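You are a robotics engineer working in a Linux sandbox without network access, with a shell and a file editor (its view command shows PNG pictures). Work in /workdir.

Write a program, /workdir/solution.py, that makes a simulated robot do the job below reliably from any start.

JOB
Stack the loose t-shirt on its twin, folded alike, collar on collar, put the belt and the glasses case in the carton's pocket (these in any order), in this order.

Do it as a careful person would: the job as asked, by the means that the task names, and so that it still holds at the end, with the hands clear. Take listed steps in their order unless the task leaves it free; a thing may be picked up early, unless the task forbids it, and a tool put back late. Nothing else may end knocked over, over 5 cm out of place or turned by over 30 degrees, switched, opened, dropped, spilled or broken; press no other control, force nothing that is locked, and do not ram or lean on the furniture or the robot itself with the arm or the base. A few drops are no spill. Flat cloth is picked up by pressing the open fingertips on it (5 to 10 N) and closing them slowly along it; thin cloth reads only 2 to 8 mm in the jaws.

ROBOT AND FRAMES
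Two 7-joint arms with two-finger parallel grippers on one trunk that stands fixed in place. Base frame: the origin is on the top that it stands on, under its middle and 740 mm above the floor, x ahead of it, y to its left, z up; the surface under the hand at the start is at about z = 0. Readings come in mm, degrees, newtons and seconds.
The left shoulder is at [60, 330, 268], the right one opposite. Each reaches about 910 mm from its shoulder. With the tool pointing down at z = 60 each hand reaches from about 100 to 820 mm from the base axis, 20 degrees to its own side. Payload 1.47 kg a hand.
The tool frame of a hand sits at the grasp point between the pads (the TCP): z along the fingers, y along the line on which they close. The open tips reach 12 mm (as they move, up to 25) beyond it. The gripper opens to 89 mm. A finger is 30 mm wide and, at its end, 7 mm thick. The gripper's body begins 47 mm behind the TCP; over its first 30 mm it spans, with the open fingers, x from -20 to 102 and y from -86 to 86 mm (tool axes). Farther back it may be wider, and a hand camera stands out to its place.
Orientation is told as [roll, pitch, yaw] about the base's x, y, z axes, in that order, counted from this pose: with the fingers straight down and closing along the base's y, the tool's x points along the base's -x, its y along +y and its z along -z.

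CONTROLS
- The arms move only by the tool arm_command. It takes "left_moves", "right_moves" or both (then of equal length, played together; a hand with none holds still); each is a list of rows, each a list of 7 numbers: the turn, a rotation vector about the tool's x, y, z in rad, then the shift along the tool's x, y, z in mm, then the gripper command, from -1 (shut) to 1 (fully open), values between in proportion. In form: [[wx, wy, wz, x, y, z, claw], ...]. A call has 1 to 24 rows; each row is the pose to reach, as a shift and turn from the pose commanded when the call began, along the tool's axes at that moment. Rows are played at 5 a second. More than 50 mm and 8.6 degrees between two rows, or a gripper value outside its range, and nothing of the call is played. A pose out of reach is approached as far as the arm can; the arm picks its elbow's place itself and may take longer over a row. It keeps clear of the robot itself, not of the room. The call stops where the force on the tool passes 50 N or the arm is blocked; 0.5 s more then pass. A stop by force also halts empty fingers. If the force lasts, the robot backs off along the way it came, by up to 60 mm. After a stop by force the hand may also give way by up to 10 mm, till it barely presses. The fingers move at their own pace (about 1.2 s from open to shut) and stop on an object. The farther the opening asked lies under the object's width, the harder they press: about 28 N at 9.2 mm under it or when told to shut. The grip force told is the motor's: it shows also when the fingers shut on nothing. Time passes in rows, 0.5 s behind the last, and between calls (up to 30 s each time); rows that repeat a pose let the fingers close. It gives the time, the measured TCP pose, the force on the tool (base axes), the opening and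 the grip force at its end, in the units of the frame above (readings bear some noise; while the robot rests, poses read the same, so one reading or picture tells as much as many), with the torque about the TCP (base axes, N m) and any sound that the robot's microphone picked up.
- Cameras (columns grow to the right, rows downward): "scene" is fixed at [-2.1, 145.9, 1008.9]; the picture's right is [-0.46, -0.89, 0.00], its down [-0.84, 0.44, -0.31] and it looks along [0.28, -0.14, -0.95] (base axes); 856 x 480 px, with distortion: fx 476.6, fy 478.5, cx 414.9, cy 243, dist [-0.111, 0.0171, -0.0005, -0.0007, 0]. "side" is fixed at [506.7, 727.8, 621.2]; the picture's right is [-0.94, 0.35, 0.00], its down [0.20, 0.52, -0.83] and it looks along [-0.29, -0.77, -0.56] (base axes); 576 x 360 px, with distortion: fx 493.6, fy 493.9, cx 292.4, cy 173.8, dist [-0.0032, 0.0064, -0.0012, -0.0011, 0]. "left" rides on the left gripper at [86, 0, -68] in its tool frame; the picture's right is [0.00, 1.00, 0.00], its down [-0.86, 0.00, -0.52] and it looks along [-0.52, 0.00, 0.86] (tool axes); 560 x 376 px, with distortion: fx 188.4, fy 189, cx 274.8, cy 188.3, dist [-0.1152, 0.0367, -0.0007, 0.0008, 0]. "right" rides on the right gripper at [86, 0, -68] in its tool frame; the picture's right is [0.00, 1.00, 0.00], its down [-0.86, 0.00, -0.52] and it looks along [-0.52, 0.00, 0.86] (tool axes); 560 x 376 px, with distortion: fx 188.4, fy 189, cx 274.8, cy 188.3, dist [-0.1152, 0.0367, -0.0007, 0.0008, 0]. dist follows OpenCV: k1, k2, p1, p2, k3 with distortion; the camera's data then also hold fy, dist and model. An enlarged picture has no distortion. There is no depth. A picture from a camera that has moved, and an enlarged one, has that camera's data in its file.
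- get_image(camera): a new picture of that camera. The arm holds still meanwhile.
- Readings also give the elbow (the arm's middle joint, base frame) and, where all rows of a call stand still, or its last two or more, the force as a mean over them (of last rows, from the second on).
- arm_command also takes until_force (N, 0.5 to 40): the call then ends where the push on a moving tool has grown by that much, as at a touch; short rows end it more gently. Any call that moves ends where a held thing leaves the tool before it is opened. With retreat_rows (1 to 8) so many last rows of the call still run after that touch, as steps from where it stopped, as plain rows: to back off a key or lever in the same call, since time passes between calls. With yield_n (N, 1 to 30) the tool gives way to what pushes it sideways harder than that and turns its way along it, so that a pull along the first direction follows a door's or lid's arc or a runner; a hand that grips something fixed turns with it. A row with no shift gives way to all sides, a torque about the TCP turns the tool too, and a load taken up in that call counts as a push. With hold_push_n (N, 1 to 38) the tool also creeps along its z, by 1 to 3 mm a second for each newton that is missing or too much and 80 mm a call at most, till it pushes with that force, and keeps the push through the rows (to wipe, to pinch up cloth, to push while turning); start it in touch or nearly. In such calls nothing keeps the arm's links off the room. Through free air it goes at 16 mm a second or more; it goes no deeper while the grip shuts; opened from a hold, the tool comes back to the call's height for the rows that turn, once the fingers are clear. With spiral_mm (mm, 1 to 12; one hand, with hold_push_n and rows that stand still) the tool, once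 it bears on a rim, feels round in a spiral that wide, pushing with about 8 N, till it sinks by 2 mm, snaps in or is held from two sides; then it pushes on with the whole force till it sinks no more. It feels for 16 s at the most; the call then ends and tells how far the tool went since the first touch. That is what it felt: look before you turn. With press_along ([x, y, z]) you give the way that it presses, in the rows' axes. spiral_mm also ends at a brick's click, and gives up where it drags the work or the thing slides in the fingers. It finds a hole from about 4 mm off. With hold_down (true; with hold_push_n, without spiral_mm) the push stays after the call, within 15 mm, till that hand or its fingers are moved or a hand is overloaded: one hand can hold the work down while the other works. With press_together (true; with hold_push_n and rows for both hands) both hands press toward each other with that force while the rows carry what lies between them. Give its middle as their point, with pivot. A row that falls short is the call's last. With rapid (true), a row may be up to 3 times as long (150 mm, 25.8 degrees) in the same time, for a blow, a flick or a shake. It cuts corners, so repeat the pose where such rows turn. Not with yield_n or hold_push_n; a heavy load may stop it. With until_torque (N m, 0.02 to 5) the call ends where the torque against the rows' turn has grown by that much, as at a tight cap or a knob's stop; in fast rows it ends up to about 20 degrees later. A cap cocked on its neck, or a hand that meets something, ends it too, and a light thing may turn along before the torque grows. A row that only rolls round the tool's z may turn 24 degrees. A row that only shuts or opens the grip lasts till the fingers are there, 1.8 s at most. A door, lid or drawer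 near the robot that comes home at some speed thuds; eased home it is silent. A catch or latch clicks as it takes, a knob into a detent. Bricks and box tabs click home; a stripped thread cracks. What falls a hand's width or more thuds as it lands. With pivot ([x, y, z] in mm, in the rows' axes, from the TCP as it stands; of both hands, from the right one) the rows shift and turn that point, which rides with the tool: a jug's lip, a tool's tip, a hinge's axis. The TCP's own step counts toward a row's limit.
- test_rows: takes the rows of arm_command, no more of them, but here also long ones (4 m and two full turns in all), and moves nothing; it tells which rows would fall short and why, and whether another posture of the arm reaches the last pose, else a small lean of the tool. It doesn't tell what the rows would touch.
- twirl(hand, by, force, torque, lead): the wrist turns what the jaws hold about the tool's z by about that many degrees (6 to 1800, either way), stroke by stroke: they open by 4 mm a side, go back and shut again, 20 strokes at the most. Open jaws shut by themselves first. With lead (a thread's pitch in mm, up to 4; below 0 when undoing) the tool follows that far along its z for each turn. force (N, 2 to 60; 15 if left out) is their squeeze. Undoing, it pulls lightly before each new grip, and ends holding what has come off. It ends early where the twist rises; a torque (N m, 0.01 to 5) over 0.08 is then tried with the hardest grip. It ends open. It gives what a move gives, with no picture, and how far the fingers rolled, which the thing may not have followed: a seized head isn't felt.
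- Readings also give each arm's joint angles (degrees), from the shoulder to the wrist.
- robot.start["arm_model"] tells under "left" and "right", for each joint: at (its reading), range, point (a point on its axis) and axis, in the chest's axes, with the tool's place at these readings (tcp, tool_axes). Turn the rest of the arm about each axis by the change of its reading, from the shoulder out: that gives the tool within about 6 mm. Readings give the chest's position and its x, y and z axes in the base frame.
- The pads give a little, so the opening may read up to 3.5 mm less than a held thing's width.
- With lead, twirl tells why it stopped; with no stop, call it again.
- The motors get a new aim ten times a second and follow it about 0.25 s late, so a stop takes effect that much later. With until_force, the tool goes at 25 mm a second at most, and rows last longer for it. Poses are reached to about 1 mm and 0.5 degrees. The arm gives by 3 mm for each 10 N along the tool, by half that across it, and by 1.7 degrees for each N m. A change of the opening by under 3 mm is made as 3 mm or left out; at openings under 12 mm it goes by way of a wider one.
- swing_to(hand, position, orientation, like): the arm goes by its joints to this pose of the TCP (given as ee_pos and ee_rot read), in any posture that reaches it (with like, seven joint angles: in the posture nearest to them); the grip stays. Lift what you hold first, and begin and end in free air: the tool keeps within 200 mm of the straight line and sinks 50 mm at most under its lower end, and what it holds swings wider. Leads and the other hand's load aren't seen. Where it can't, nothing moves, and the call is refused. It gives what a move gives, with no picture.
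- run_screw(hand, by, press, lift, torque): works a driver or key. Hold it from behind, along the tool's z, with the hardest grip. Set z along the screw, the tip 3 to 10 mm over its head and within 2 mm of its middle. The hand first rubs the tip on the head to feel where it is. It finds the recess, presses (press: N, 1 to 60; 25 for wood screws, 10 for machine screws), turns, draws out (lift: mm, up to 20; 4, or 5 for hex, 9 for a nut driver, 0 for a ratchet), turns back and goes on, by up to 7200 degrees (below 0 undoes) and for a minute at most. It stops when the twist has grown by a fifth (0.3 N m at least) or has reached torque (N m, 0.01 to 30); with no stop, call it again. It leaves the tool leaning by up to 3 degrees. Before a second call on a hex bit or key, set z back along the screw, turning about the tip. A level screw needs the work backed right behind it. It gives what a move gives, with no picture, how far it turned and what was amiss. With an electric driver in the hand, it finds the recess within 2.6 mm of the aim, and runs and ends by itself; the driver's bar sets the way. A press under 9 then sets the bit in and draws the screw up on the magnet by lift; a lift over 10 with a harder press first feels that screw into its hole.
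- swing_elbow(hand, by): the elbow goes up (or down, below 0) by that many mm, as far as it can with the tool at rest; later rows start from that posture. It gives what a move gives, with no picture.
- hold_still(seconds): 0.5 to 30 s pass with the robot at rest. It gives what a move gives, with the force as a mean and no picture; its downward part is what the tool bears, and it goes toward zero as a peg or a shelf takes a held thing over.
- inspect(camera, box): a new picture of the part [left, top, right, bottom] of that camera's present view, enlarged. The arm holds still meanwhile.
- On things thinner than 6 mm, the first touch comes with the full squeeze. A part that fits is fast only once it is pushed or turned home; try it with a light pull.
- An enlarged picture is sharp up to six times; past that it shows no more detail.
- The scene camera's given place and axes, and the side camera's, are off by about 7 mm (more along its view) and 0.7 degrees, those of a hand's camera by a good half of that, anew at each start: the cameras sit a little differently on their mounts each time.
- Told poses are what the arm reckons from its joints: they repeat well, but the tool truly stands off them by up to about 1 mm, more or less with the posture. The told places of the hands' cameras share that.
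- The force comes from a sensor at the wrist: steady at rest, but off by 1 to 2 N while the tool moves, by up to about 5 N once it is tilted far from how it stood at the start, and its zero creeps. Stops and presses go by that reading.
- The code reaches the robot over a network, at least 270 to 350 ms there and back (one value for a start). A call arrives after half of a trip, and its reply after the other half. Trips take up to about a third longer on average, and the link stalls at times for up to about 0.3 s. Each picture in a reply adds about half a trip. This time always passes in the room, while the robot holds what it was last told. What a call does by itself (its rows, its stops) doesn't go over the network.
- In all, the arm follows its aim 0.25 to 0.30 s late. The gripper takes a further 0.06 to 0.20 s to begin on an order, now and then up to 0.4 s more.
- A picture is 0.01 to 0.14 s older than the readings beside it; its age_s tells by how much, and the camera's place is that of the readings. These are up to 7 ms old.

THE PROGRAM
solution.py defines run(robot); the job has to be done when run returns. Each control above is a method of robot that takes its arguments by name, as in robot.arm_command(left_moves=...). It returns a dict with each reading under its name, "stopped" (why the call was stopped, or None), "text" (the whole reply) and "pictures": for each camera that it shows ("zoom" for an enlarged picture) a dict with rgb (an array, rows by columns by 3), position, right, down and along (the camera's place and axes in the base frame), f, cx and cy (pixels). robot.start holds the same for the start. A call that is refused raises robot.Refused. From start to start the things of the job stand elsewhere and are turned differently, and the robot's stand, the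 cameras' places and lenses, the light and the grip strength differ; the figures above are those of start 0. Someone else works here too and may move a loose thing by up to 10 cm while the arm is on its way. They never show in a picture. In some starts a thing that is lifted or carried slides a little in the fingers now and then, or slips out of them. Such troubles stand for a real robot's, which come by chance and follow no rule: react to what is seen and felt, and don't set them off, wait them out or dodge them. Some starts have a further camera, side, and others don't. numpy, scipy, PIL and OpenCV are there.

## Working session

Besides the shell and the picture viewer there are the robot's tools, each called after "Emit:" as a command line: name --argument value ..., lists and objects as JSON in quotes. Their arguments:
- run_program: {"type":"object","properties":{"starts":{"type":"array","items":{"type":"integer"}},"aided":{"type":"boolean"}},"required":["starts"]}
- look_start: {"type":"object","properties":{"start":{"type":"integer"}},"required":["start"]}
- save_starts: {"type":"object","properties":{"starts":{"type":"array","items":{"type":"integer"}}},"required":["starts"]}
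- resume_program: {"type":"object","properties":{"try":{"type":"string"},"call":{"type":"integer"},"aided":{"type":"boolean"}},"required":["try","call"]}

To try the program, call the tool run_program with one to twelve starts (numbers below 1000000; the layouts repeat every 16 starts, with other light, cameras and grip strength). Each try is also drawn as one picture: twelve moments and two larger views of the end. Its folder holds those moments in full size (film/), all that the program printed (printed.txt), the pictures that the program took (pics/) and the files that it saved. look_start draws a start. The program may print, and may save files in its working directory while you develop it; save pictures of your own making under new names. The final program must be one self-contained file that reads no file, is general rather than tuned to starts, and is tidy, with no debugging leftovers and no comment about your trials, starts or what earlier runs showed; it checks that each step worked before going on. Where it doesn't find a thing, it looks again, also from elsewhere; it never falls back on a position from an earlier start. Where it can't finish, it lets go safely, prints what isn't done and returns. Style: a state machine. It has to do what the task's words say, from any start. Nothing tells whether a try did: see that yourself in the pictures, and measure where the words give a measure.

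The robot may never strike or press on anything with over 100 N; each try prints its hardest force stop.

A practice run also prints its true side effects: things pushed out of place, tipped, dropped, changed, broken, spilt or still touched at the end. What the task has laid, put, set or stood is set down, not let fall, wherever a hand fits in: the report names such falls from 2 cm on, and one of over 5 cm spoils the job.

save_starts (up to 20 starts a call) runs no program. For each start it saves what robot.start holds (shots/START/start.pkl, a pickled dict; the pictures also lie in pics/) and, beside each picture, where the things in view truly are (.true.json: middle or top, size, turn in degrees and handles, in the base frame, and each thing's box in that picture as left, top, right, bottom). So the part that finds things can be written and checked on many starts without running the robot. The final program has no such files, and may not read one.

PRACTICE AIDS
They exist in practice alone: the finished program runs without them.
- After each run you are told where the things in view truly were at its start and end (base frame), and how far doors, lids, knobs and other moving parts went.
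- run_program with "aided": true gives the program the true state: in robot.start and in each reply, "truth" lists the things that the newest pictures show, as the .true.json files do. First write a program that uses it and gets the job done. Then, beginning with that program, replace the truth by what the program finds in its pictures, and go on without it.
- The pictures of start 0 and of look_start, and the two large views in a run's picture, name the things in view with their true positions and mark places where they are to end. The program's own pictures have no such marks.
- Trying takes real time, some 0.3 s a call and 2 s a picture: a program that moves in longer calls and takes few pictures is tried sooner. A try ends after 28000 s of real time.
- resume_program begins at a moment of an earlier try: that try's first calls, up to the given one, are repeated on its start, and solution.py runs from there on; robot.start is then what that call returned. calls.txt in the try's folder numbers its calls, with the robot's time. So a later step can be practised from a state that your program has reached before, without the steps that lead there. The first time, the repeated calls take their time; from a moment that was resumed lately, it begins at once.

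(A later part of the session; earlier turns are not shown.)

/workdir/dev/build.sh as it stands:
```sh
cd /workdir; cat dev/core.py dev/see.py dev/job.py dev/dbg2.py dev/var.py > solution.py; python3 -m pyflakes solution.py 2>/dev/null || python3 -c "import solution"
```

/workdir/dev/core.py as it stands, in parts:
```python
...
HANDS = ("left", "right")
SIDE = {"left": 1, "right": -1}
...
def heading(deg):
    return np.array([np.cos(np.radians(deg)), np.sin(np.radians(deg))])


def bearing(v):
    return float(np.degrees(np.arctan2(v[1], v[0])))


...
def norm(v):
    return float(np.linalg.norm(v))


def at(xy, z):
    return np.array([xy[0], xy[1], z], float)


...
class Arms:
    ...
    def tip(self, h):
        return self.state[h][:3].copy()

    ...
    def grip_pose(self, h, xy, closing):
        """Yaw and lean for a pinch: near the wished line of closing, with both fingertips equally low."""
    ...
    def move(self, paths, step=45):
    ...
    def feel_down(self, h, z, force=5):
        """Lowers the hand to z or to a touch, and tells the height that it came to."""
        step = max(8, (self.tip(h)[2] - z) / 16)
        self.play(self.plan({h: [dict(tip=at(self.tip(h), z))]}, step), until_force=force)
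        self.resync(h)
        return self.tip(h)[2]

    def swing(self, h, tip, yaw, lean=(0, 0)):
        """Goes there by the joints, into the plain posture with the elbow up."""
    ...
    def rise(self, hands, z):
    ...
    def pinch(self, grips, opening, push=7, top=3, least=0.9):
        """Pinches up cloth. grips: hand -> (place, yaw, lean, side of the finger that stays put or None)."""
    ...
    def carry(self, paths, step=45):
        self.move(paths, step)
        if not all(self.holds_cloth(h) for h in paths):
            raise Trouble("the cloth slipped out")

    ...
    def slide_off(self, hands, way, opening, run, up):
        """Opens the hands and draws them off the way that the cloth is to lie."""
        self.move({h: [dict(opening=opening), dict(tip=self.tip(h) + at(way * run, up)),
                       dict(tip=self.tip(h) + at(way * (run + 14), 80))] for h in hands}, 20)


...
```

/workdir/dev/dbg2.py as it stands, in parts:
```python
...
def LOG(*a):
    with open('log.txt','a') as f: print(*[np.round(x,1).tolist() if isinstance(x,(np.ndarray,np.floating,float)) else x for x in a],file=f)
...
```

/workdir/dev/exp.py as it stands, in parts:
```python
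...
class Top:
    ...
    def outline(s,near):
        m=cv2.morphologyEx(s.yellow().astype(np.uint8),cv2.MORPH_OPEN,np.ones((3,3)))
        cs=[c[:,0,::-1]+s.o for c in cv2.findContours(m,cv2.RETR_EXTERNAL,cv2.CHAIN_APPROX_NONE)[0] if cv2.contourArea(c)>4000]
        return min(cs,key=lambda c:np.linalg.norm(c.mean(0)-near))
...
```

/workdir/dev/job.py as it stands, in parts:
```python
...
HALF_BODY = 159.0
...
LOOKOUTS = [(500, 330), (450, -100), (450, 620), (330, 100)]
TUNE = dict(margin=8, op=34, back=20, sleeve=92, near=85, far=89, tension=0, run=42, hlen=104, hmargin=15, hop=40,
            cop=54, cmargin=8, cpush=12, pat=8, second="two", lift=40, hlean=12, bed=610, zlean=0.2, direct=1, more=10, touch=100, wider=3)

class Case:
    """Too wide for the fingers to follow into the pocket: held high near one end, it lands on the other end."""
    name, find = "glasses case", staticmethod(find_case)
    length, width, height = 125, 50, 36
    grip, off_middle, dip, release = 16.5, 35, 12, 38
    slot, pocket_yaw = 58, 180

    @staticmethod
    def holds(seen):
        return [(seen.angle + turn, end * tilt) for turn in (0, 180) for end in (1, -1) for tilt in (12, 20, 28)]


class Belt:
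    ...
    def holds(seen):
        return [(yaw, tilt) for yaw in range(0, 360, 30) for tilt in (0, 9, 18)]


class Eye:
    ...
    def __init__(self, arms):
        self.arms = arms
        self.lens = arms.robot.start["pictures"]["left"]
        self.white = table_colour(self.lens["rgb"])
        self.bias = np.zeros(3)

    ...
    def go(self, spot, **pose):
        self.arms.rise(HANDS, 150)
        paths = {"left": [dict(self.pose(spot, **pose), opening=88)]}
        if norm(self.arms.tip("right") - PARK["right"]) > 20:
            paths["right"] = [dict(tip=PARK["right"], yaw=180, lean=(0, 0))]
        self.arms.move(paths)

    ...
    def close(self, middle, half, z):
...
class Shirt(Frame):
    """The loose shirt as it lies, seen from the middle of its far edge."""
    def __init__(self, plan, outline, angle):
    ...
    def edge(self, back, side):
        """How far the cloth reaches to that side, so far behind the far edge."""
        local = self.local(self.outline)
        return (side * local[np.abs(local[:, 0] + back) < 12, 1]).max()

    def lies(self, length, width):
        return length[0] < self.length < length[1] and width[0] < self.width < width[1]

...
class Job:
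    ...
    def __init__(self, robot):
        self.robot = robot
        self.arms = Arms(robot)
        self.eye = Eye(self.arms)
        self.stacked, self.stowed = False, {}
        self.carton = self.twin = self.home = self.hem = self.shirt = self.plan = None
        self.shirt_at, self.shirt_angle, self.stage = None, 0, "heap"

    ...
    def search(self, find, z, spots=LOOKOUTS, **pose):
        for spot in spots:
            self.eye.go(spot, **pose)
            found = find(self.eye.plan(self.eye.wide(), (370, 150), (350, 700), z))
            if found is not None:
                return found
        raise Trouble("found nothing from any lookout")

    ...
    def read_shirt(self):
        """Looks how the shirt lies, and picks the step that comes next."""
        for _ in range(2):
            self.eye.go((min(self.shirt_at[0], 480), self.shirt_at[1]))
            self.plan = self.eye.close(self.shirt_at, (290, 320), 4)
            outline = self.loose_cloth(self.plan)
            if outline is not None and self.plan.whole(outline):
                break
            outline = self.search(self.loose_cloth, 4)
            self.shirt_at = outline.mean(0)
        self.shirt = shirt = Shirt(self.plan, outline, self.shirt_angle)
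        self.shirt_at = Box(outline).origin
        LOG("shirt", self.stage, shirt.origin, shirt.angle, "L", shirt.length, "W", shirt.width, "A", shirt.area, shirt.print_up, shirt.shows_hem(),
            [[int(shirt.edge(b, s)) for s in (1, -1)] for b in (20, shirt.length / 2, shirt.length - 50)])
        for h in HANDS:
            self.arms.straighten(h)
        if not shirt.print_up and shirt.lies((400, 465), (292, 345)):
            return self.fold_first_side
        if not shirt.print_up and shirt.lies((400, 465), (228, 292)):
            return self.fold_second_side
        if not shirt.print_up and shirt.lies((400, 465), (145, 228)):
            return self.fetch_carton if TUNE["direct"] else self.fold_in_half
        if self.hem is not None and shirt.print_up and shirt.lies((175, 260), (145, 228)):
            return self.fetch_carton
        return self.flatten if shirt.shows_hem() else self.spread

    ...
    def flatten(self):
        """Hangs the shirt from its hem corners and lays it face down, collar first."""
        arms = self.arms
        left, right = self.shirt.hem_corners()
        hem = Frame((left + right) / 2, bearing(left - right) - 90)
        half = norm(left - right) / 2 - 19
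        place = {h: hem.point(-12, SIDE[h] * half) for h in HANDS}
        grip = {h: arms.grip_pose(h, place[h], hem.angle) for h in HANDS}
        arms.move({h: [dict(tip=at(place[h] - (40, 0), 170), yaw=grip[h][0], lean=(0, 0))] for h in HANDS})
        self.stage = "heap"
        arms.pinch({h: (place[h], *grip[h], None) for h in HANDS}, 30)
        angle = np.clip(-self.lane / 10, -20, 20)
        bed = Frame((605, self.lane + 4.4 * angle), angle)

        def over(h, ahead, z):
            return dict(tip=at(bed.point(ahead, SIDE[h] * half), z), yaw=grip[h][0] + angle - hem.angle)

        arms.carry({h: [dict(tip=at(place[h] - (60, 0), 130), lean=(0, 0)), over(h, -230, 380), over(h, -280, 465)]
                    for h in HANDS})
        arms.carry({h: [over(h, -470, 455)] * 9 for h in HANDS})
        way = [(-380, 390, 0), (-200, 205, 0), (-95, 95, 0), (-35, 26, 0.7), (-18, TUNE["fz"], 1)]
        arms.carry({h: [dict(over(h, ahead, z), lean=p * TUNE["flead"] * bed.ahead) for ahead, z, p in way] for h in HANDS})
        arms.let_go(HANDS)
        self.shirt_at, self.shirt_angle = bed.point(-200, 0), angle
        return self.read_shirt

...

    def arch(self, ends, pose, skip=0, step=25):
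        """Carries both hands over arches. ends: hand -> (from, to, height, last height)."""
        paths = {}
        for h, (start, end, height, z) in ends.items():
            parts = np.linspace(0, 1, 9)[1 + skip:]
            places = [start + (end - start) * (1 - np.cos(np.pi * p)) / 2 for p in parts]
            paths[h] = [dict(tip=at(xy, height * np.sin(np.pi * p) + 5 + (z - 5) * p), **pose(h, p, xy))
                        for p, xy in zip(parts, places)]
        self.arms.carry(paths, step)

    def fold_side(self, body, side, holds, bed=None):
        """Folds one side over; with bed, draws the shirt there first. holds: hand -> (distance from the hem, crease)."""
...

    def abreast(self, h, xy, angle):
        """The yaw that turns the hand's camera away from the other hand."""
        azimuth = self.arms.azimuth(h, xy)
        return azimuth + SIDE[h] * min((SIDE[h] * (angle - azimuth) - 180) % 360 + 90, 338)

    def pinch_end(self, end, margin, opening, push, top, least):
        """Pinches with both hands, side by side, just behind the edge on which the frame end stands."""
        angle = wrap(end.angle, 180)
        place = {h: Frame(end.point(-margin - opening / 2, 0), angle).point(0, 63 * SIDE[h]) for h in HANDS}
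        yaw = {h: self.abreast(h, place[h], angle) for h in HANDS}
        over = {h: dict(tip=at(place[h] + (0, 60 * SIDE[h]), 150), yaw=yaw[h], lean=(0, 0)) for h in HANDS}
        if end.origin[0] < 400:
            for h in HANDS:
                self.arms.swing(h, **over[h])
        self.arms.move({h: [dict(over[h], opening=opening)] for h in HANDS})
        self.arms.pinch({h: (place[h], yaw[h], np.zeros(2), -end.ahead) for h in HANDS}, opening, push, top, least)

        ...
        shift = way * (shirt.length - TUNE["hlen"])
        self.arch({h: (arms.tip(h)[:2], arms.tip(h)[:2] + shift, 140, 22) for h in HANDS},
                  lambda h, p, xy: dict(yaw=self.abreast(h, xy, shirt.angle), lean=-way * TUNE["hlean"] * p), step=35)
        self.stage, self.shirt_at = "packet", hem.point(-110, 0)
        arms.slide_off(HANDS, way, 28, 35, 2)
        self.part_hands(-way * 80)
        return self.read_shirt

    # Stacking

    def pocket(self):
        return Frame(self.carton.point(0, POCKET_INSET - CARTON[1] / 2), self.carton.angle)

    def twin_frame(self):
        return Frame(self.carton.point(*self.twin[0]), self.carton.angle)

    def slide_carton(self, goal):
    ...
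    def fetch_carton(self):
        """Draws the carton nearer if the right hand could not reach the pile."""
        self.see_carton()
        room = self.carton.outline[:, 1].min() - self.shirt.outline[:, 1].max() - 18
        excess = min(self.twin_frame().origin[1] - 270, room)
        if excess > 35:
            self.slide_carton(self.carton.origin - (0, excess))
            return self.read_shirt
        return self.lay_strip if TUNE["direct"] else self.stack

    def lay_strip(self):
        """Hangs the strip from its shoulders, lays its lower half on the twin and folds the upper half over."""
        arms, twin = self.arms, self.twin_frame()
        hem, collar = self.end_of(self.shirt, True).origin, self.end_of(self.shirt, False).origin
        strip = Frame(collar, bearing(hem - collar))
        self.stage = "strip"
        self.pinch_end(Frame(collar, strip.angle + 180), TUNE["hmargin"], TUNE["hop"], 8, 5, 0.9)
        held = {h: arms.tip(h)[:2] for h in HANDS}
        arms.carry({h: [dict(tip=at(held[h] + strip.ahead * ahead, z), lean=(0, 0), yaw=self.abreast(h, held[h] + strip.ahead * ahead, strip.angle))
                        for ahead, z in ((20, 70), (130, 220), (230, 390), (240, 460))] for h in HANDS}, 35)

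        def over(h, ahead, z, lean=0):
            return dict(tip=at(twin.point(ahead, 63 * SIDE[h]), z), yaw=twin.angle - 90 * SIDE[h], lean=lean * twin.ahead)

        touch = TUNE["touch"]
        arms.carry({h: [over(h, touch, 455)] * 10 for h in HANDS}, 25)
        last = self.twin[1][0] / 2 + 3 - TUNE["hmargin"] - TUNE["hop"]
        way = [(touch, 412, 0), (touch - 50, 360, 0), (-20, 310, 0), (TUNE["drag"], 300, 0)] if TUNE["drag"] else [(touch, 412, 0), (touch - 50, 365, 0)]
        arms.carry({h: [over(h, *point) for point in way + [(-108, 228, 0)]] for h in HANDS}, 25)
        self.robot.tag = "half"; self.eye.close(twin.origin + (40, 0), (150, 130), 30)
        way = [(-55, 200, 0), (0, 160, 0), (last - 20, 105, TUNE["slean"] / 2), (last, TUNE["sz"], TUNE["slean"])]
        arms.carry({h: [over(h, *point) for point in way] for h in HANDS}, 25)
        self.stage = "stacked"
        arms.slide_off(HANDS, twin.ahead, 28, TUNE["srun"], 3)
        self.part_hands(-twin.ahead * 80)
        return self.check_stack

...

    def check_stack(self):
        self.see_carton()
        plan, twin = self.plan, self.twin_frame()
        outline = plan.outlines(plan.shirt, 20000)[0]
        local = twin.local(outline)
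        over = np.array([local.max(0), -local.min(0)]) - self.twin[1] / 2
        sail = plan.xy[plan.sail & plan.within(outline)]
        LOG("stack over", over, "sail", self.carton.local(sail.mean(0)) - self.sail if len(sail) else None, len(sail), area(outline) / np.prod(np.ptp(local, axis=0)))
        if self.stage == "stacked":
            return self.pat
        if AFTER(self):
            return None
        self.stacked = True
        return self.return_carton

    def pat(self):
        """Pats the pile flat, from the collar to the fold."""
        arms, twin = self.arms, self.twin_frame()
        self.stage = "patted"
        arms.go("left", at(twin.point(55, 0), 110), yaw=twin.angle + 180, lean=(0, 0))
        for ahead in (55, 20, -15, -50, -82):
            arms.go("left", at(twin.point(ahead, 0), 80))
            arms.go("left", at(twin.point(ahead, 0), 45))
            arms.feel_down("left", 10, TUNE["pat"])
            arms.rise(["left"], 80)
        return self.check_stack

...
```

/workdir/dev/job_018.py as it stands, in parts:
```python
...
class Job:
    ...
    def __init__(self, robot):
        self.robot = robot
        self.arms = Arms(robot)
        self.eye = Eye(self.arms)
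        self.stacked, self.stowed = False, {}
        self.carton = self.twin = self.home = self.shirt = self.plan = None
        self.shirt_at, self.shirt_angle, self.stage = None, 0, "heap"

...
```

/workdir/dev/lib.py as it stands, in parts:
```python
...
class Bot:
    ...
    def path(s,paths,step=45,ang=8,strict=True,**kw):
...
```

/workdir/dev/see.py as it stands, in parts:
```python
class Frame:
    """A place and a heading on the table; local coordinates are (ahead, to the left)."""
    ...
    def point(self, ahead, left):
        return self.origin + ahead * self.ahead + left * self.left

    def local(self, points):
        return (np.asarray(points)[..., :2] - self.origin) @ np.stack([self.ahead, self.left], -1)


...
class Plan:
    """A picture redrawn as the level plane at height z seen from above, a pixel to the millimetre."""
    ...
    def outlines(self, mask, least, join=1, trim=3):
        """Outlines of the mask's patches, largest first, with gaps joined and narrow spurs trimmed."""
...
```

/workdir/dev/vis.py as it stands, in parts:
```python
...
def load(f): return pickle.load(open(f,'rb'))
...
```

```bash
cd /workdir && cp dev/job.py dev/job_021.py && python3 - <<'E'
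s=open('dev/job.py').read()
def rep(a,b):
    global s
    assert s.count(a)==1,a
    s=s.replace(a,b)
def between(a,b,new):
    global s
    i=s.index(a); j=s.index(b,i); s=s[:i]+new+s[j:]
between('TUNE = dict','\n\n\nclass Case','TUNE = dict(near=96, far=88, lead=18, lz=15, slean=18, sz=50, srun=60, drag=-108, last=40, hop=44, hmargin=10, apart=66, pat=8)')
rep('''    def lies(self''','''    def middle(self, back):
        return self.point(-back, (self.edge(back, 1) - self.edge(back, -1)) / 2)

    def neck(self):
        """The middle between the collar's two tips, which stand out at the near end."""
        hull = cv2.convexHull(self.outline.astype(np.float32))[:, 0]
        spans = [(a + b) / 2 for a, b in zip(hull, np.roll(hull, 1, axis=0))
                 if 70 < norm(a - b) < 125 and self.local([a, b])[:, 0].max() < 35 - self.length
                 and abs(self.local((a + b) / 2)[1]) < 70]
        return max(spans, key=lambda p: np.linalg.norm(self.outline - p, axis=1).min(), default=None)

    def centre(self, side):
        """Moves the frame onto the shirt's own middle line, going by the neck and a side that is not folded yet."""
        waist = self.point(-60, side * (self.edge(60, side) - HALF_BODY))
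        neck = self.neck()
        LOG("neck", None if neck is None else self.local(neck))
        turn = 0 if neck is None else np.clip(bearing(waist - neck) - self.angle, -5, 5)
        super().__init__(waist + 60 * heading(self.angle + turn), self.angle + turn)

    def lies(self''')
rep('''            return self.fetch_carton if TUNE["direct"] else self.fold_in_half
        if self.hem is not None and shirt.print_up and shirt.lies((175, 260), (145, 228)):
            return self.fetch_carton
''','''            return self.fetch_carton
''')
rep("self.home = self.hem = self.shirt","self.home = self.shirt")
rep('''        way = [(-380, 390, 0), (-200, 205, 0), (-95, 95, 0), (-35, 26, 0.7), (-18, TUNE["fz"], 1)]
        arms.carry({h: [dict(over(h, ahead, z), lean=p * TUNE["flead"] * bed.ahead) for ahead, z, p in way] for h in HANDS})
''','''        way = [(-380, 390), (-200, 205), (-95, 95), (-35, 30), (-18, 20)]
        arms.carry({h: [over(h, ahead, z) for ahead, z in way] for h in HANDS})
''')
between('    def arch(','    def abreast(','''    def fold_side(self, side, holds, bed=None):
        """Folds one side over; with bed, draws the shirt there first. holds: hand -> (distance from the hem, crease)."""
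        arms, body = self.arms, self.shirt
        place = {h: body.point(-back, side * min(body.edge(back, side) - 11, 200)) for h, (back, _) in holds.items()}
        grip = {h: arms.grip_pose(h, place[h], body.angle + 90) for h in HANDS}
        arms.move({h: [dict(tip=at(place[h] - (20, 0), 170), yaw=grip[h][0], lean=(0, 0))] for h in HANDS})
        self.stage = "flat"
        arms.pinch({h: (place[h], *grip[h], -side * body.left) for h in HANDS}, 34)
        held = {h: body.local(arms.tip(h)) for h in HANDS}
        if bed:
            drawn = {h: bed.point(*held[h]) - side * bed.left * 22 for h in HANDS}
            arms.carry({h: [dict(tip=at(arms.tip(h), 23), lean=(0, 0)),
                            dict(tip=at((arms.tip(h)[:2] + drawn[h]) / 2, 58)),
                            dict(tip=at(drawn[h], 58), yaw=grip[h][0] + bed.angle - body.angle)] for h in HANDS}, 20)
            body = Frame(bed.point(0, -side * 14), bed.angle)
        paths = {}
        for h, (_, crease) in holds.items():
            start, end = body.point(*held[h]), body.point(held[h][0], side * (2 * crease + 20) - held[h][1])
            lean = grip[h][1] * (bed is None)
            height, last = max(0.8 * (abs(held[h][1]) - crease), 0 if bed else 40), TUNE["lz"] + 0.2 * norm(lean)
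            paths[h] = [dict(tip=at(start + (end - start) * (1 - np.cos(np.pi * p)) / 2, height * np.sin(np.pi * p) + 5 + (last - 5) * p),
                             lean=lean - side * body.left * TUNE["lead"] * p) for p in np.arange(4 if bed else 1, 9) / 8]
        arms.carry(paths, 25)
        self.shirt_at, self.shirt_angle = body.point(-215, 0), body.angle
        arms.slide_off(HANDS, -side * body.left, 26, 42, 0)
        return self.read_shirt

    def fold_first_side(self):
        near, far = HANDS[::-1] if self.side > 0 else HANDS
        self.shirt.centre(self.side)
        bed = Frame((min(610, self.arms.wall - 75), self.line), 0)
        return self.fold_side(self.side, {near: (self.shirt.length - 92, TUNE["near"]), far: (20, TUNE["far"])}, bed)

    def fold_second_side(self):
        """Makes up for half of what the first side came out too wide or too narrow."""
        shirt = self.shirt
        near, far = HANDS[::-1] if self.side > 0 else HANDS
        shirt.centre(-self.side)
        folded = [shirt.edge(back, self.side) for back in (shirt.length - 92, 60)]
        LOG("first fold at", np.array(folded))
        more = np.clip(90 - np.array(folded), -12, 12) / 2
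        return self.fold_side(-self.side, {near: (shirt.length - 92, TUNE["near"] + more[0]), far: (20, TUNE["far"] + more[1])})

''')
between('    def pinch_end(','    # Stacking','')
rep('''        return self.lay_strip if TUNE["direct"] else self.stack
''','''        return self.lift_strip
''')
between('    def lay_strip(','    def check_stack','''    def lift_strip(self):
        """Pinches the shoulders side by side and lifts them until the strip hangs."""
        arms, shirt = self.arms, self.shirt
        collar, neck = shirt.middle(shirt.length - 60), shirt.neck()
        collar = shirt.point(-shirt.length, shirt.local(collar if neck is None else (collar + neck) / 2)[1])
        strip = Frame(collar, bearing(shirt.middle(100) - collar))

        def over(h, ahead, z, aside=0):
            place = strip.point(ahead, SIDE[h] * (TUNE["apart"] + aside))
            return dict(tip=at(place, z), yaw=self.abreast(h, place, strip.angle), lean=(0, 0))

        back = TUNE["hmargin"] + TUNE["hop"] / 2
        for h in HANDS:
            arms.swing(h, **over(h, back, 150, 60))
        grip = {h: over(h, back, 0) for h in HANDS}
        self.stage = "strip"
        arms.pinch({h: (grip[h]["tip"][:2], grip[h]["yaw"], np.zeros(2), strip.ahead) for h in HANDS}, TUNE["hop"], 8, 5)
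        arms.carry({h: [over(h, ahead, z) for ahead, z in ((74, 70), (184, 220), (284, 390), (294, 460))] for h in HANDS}, 35)
        return self.lay_strip

    def lay_strip(self):
        """Drags the strip's lower half onto the twin and folds the upper half over it."""
        arms, twin = self.arms, self.twin_frame()

        def over(h, ahead, z, lean=0, aside=0):
            return dict(tip=at(twin.point(ahead, SIDE[h] * (TUNE["apart"] + aside)), z), yaw=twin.angle - 90 * SIDE[h], lean=lean * twin.ahead)

        last = TUNE["last"]
        for way in ([(100, 455)] * 10, [(100, 412), (50, 360), (-20, 310), (TUNE["drag"], 300), (-114, 228)],
                    [(-60, 200), (-10, 160), (last - 20, 105, TUNE["slean"] / 2), (last, TUNE["sz"], TUNE["slean"])]):
            arms.carry({h: [over(h, *point) for point in way] for h in HANDS}, 25)
            if len(way) == 5: self.robot.tag = "half"; self.eye.close(twin.origin + (40, 0), (150, 130), 30)
        self.stage = "stacked"
        arms.slide_off(HANDS, twin.ahead, 28, TUNE["srun"], 3)
        arms.move({h: [over(h, 30, 230, aside=60)] for h in HANDS})
        return self.check_stack

''')
between('        arms.go("left", at(twin.point(55, 0), 110)','        return self.check_stack','''        arms.go("left", at(twin.point(55, 0), 110), yaw=twin.angle + 180, lean=(0, 0))
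        for ahead, opening in ((55, 88), (15, 88), (45, 24), (15, 24), (-15, 24), (-45, 50), (-85, 88), (-88, 24)):
            arms.move({"left": [dict(tip=at(twin.point(ahead, 0), 80), opening=opening), {}, dict(tip=at(twin.point(ahead, 0), 45))]})
            arms.feel_down("left", 10, TUNE["pat"])
            arms.rise(["left"], 80)
''')
open('dev/job.py','w').write(s)
E
cat > dev/var.py <<'E'
STARTS=[240,241,242,243,244,245,246,247,248,236,237,251]
def VARIANT(n):
    v=STARTS.index(n) if n in STARTS else 0
    return dict([dict(slean=16,sz=50),dict(slean=24,sz=51),dict(slean=16,sz=55)][v%3],stop=1)
E
sh dev/build.sh; for n in 240 241 243 248; do python3 dev/mock2.py $n 2>&1 | tail -5; done
cat > dev/e14.py <<'E'
import sys,glob,pickle,cv2,re,numpy as np
sys.path.insert(0,'/workdir'); import solution as S
def cam(p):
    sh=S.at(S.Frame((0,0),p['yaw']).point(*p['bias'][:2]),p['bias'][2]); return dict(p,position=np.array(p['position'])-sh)
for d in sorted(glob.glob(f'runs/{sys.argv[1]}_start*')):
    f=sorted(glob.glob(d+'/p*read_shirt.pkl')); L=open(d+'/log.txt').read(); room=re.search(r'room (.*) bias',L)[1].split(); out=[]
    for n in(2,3,4):
        a=cam(pickle.load(open(f[n],'rb')))
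        P=S.Plan(a,a['white'],(420,float(room[3])),(290,320),4); o=[o for o in P.outlines(P.shirt,50000)][0]; s=S.Shirt(P,o,0)
        nk=s.neck(); out.append(None if nk is None else (int(s.local(nk)[1]),int(np.linalg.norm(o-nk,axis=1).min())))
    print(d[-3:],*out,end=' ; ')
E
python3 dev/e14.py 021; python3 dev/e14.py 020
```

```text
survey calibrate find_room read_shirt spread read_shirt flatten read_shirt fold_first_side read_shirt fold_second_side read_shirt fetch_carton lift_strip lay_strip check_stack pat check_stack 133
room 850.0 -469.0 68.0 -197.0 1 -57.0 bias [-0.2, -0.3, 0.0] [0.5, 41.8] [220.0, 182.9]
101 arm_c t=196 l[460,112,187] F[0,-1,0] o88.0 j[66,-21,-37,122,-13,76,-146] 
102 pic p102_side1 []

survey calibrate find_room read_shirt spread read_shirt flatten read_shirt fold_first_side read_shirt fold_second_side read_shirt fetch_carton lift_strip lay_strip check_stack pat check_stack 133
room 850.0 -469.0 68.0 -197.0 1 -57.0 bias [-0.2, -0.3, 0.0] [0.5, 41.8] [220.0, 182.9]
101 arm_c t=196 l[460,112,187] F[0,-1,0] o88.0 j[-88,-15,-1,124,0,71,91] 
102 pic p102_side1 []

survey calibrate find_room read_shirt spread read_shirt flatten read_shirt fold_first_side read_shirt fold_second_side read_shirt fetch_carton lift_strip lay_strip check_stack pat check_stack 133
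room 850.0 -469.0 68.0 -197.0 1 -57.0 bias [-0.2, -0.3, 0.0] [0.5, 41.8] [220.0, 182.9]
101 arm_c t=196 l[460,112,187] F[0,-1,0] o88.0 j[69,-31,-39,122,-19,84,-144] 
102 pic p102_side1 []

survey calibrate find_room read_shirt spread read_shirt flatten read_shirt fold_first_side read_shirt fold_second_side read_shirt fetch_carton read_shirt fetch_carton lift_strip lay_strip check_stack pat check_stack 148
room 850.0 -168.0 368.0 97.0 -1 15 bias [0.0, -0.2, 0.4] [-0.5, 41.8] [218.9, 182.9]
113 arm_c t=219 l[460,169,187] F[0,-1,0] o88.0 j[-86,-15,-3,123,-1,72,92] 
114 pic p114_side1 []

224 (5, 10) (25, 10) (9, 9) ; 225 (2, 11) (-41, 10) (-6, 10) ; 226 (-2, 10) (23, 10) (2, 10) ; 227 (-4, 11) None (19, 10) ; 228 (5, 10) (31, 10) (18, 10) ; 229 (-1, 10) (29, 9) (27, 10) ; 230 (9, 11) (32, 11) (23, 11) ; 231 (1, 10) (29, 11) (17, 11) ; 232 (6, 10) (-22, 10) (15, 9) ; 233 (-14, 10) (38, 10) (9, 10) ; 234 (9, 9) (30, 9) (29, 9) ; 235 (12, 11) (-16, 11) (23, 12) ; 208 (6, 10) (33, 10) (16, 9) ; 209 (9, 10) (-23, 10) (4, 9) ; 211 (12, 9) (29, 10) (1, 10) ; 213 (-10, 10) (26, 11) (1, 11) ; 215 (2, 9) (32, 10) (21, 10) ; 216 (22, 10) (-12, 9) (8, 9) ; 218 (-6, 11) (33, 12) (4, 11) ; 219 (11, 12) (-24, 11) (20, 12) ; 220 (-9, 8) (31, 10) (16, 9) ; 221 (2, 11) (27, 11) (4, 10) ; 222 (-2, 10) (31, 10) (13, 11) ; 223 (3, 10) (35, 11) (22, 10) ; 
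```

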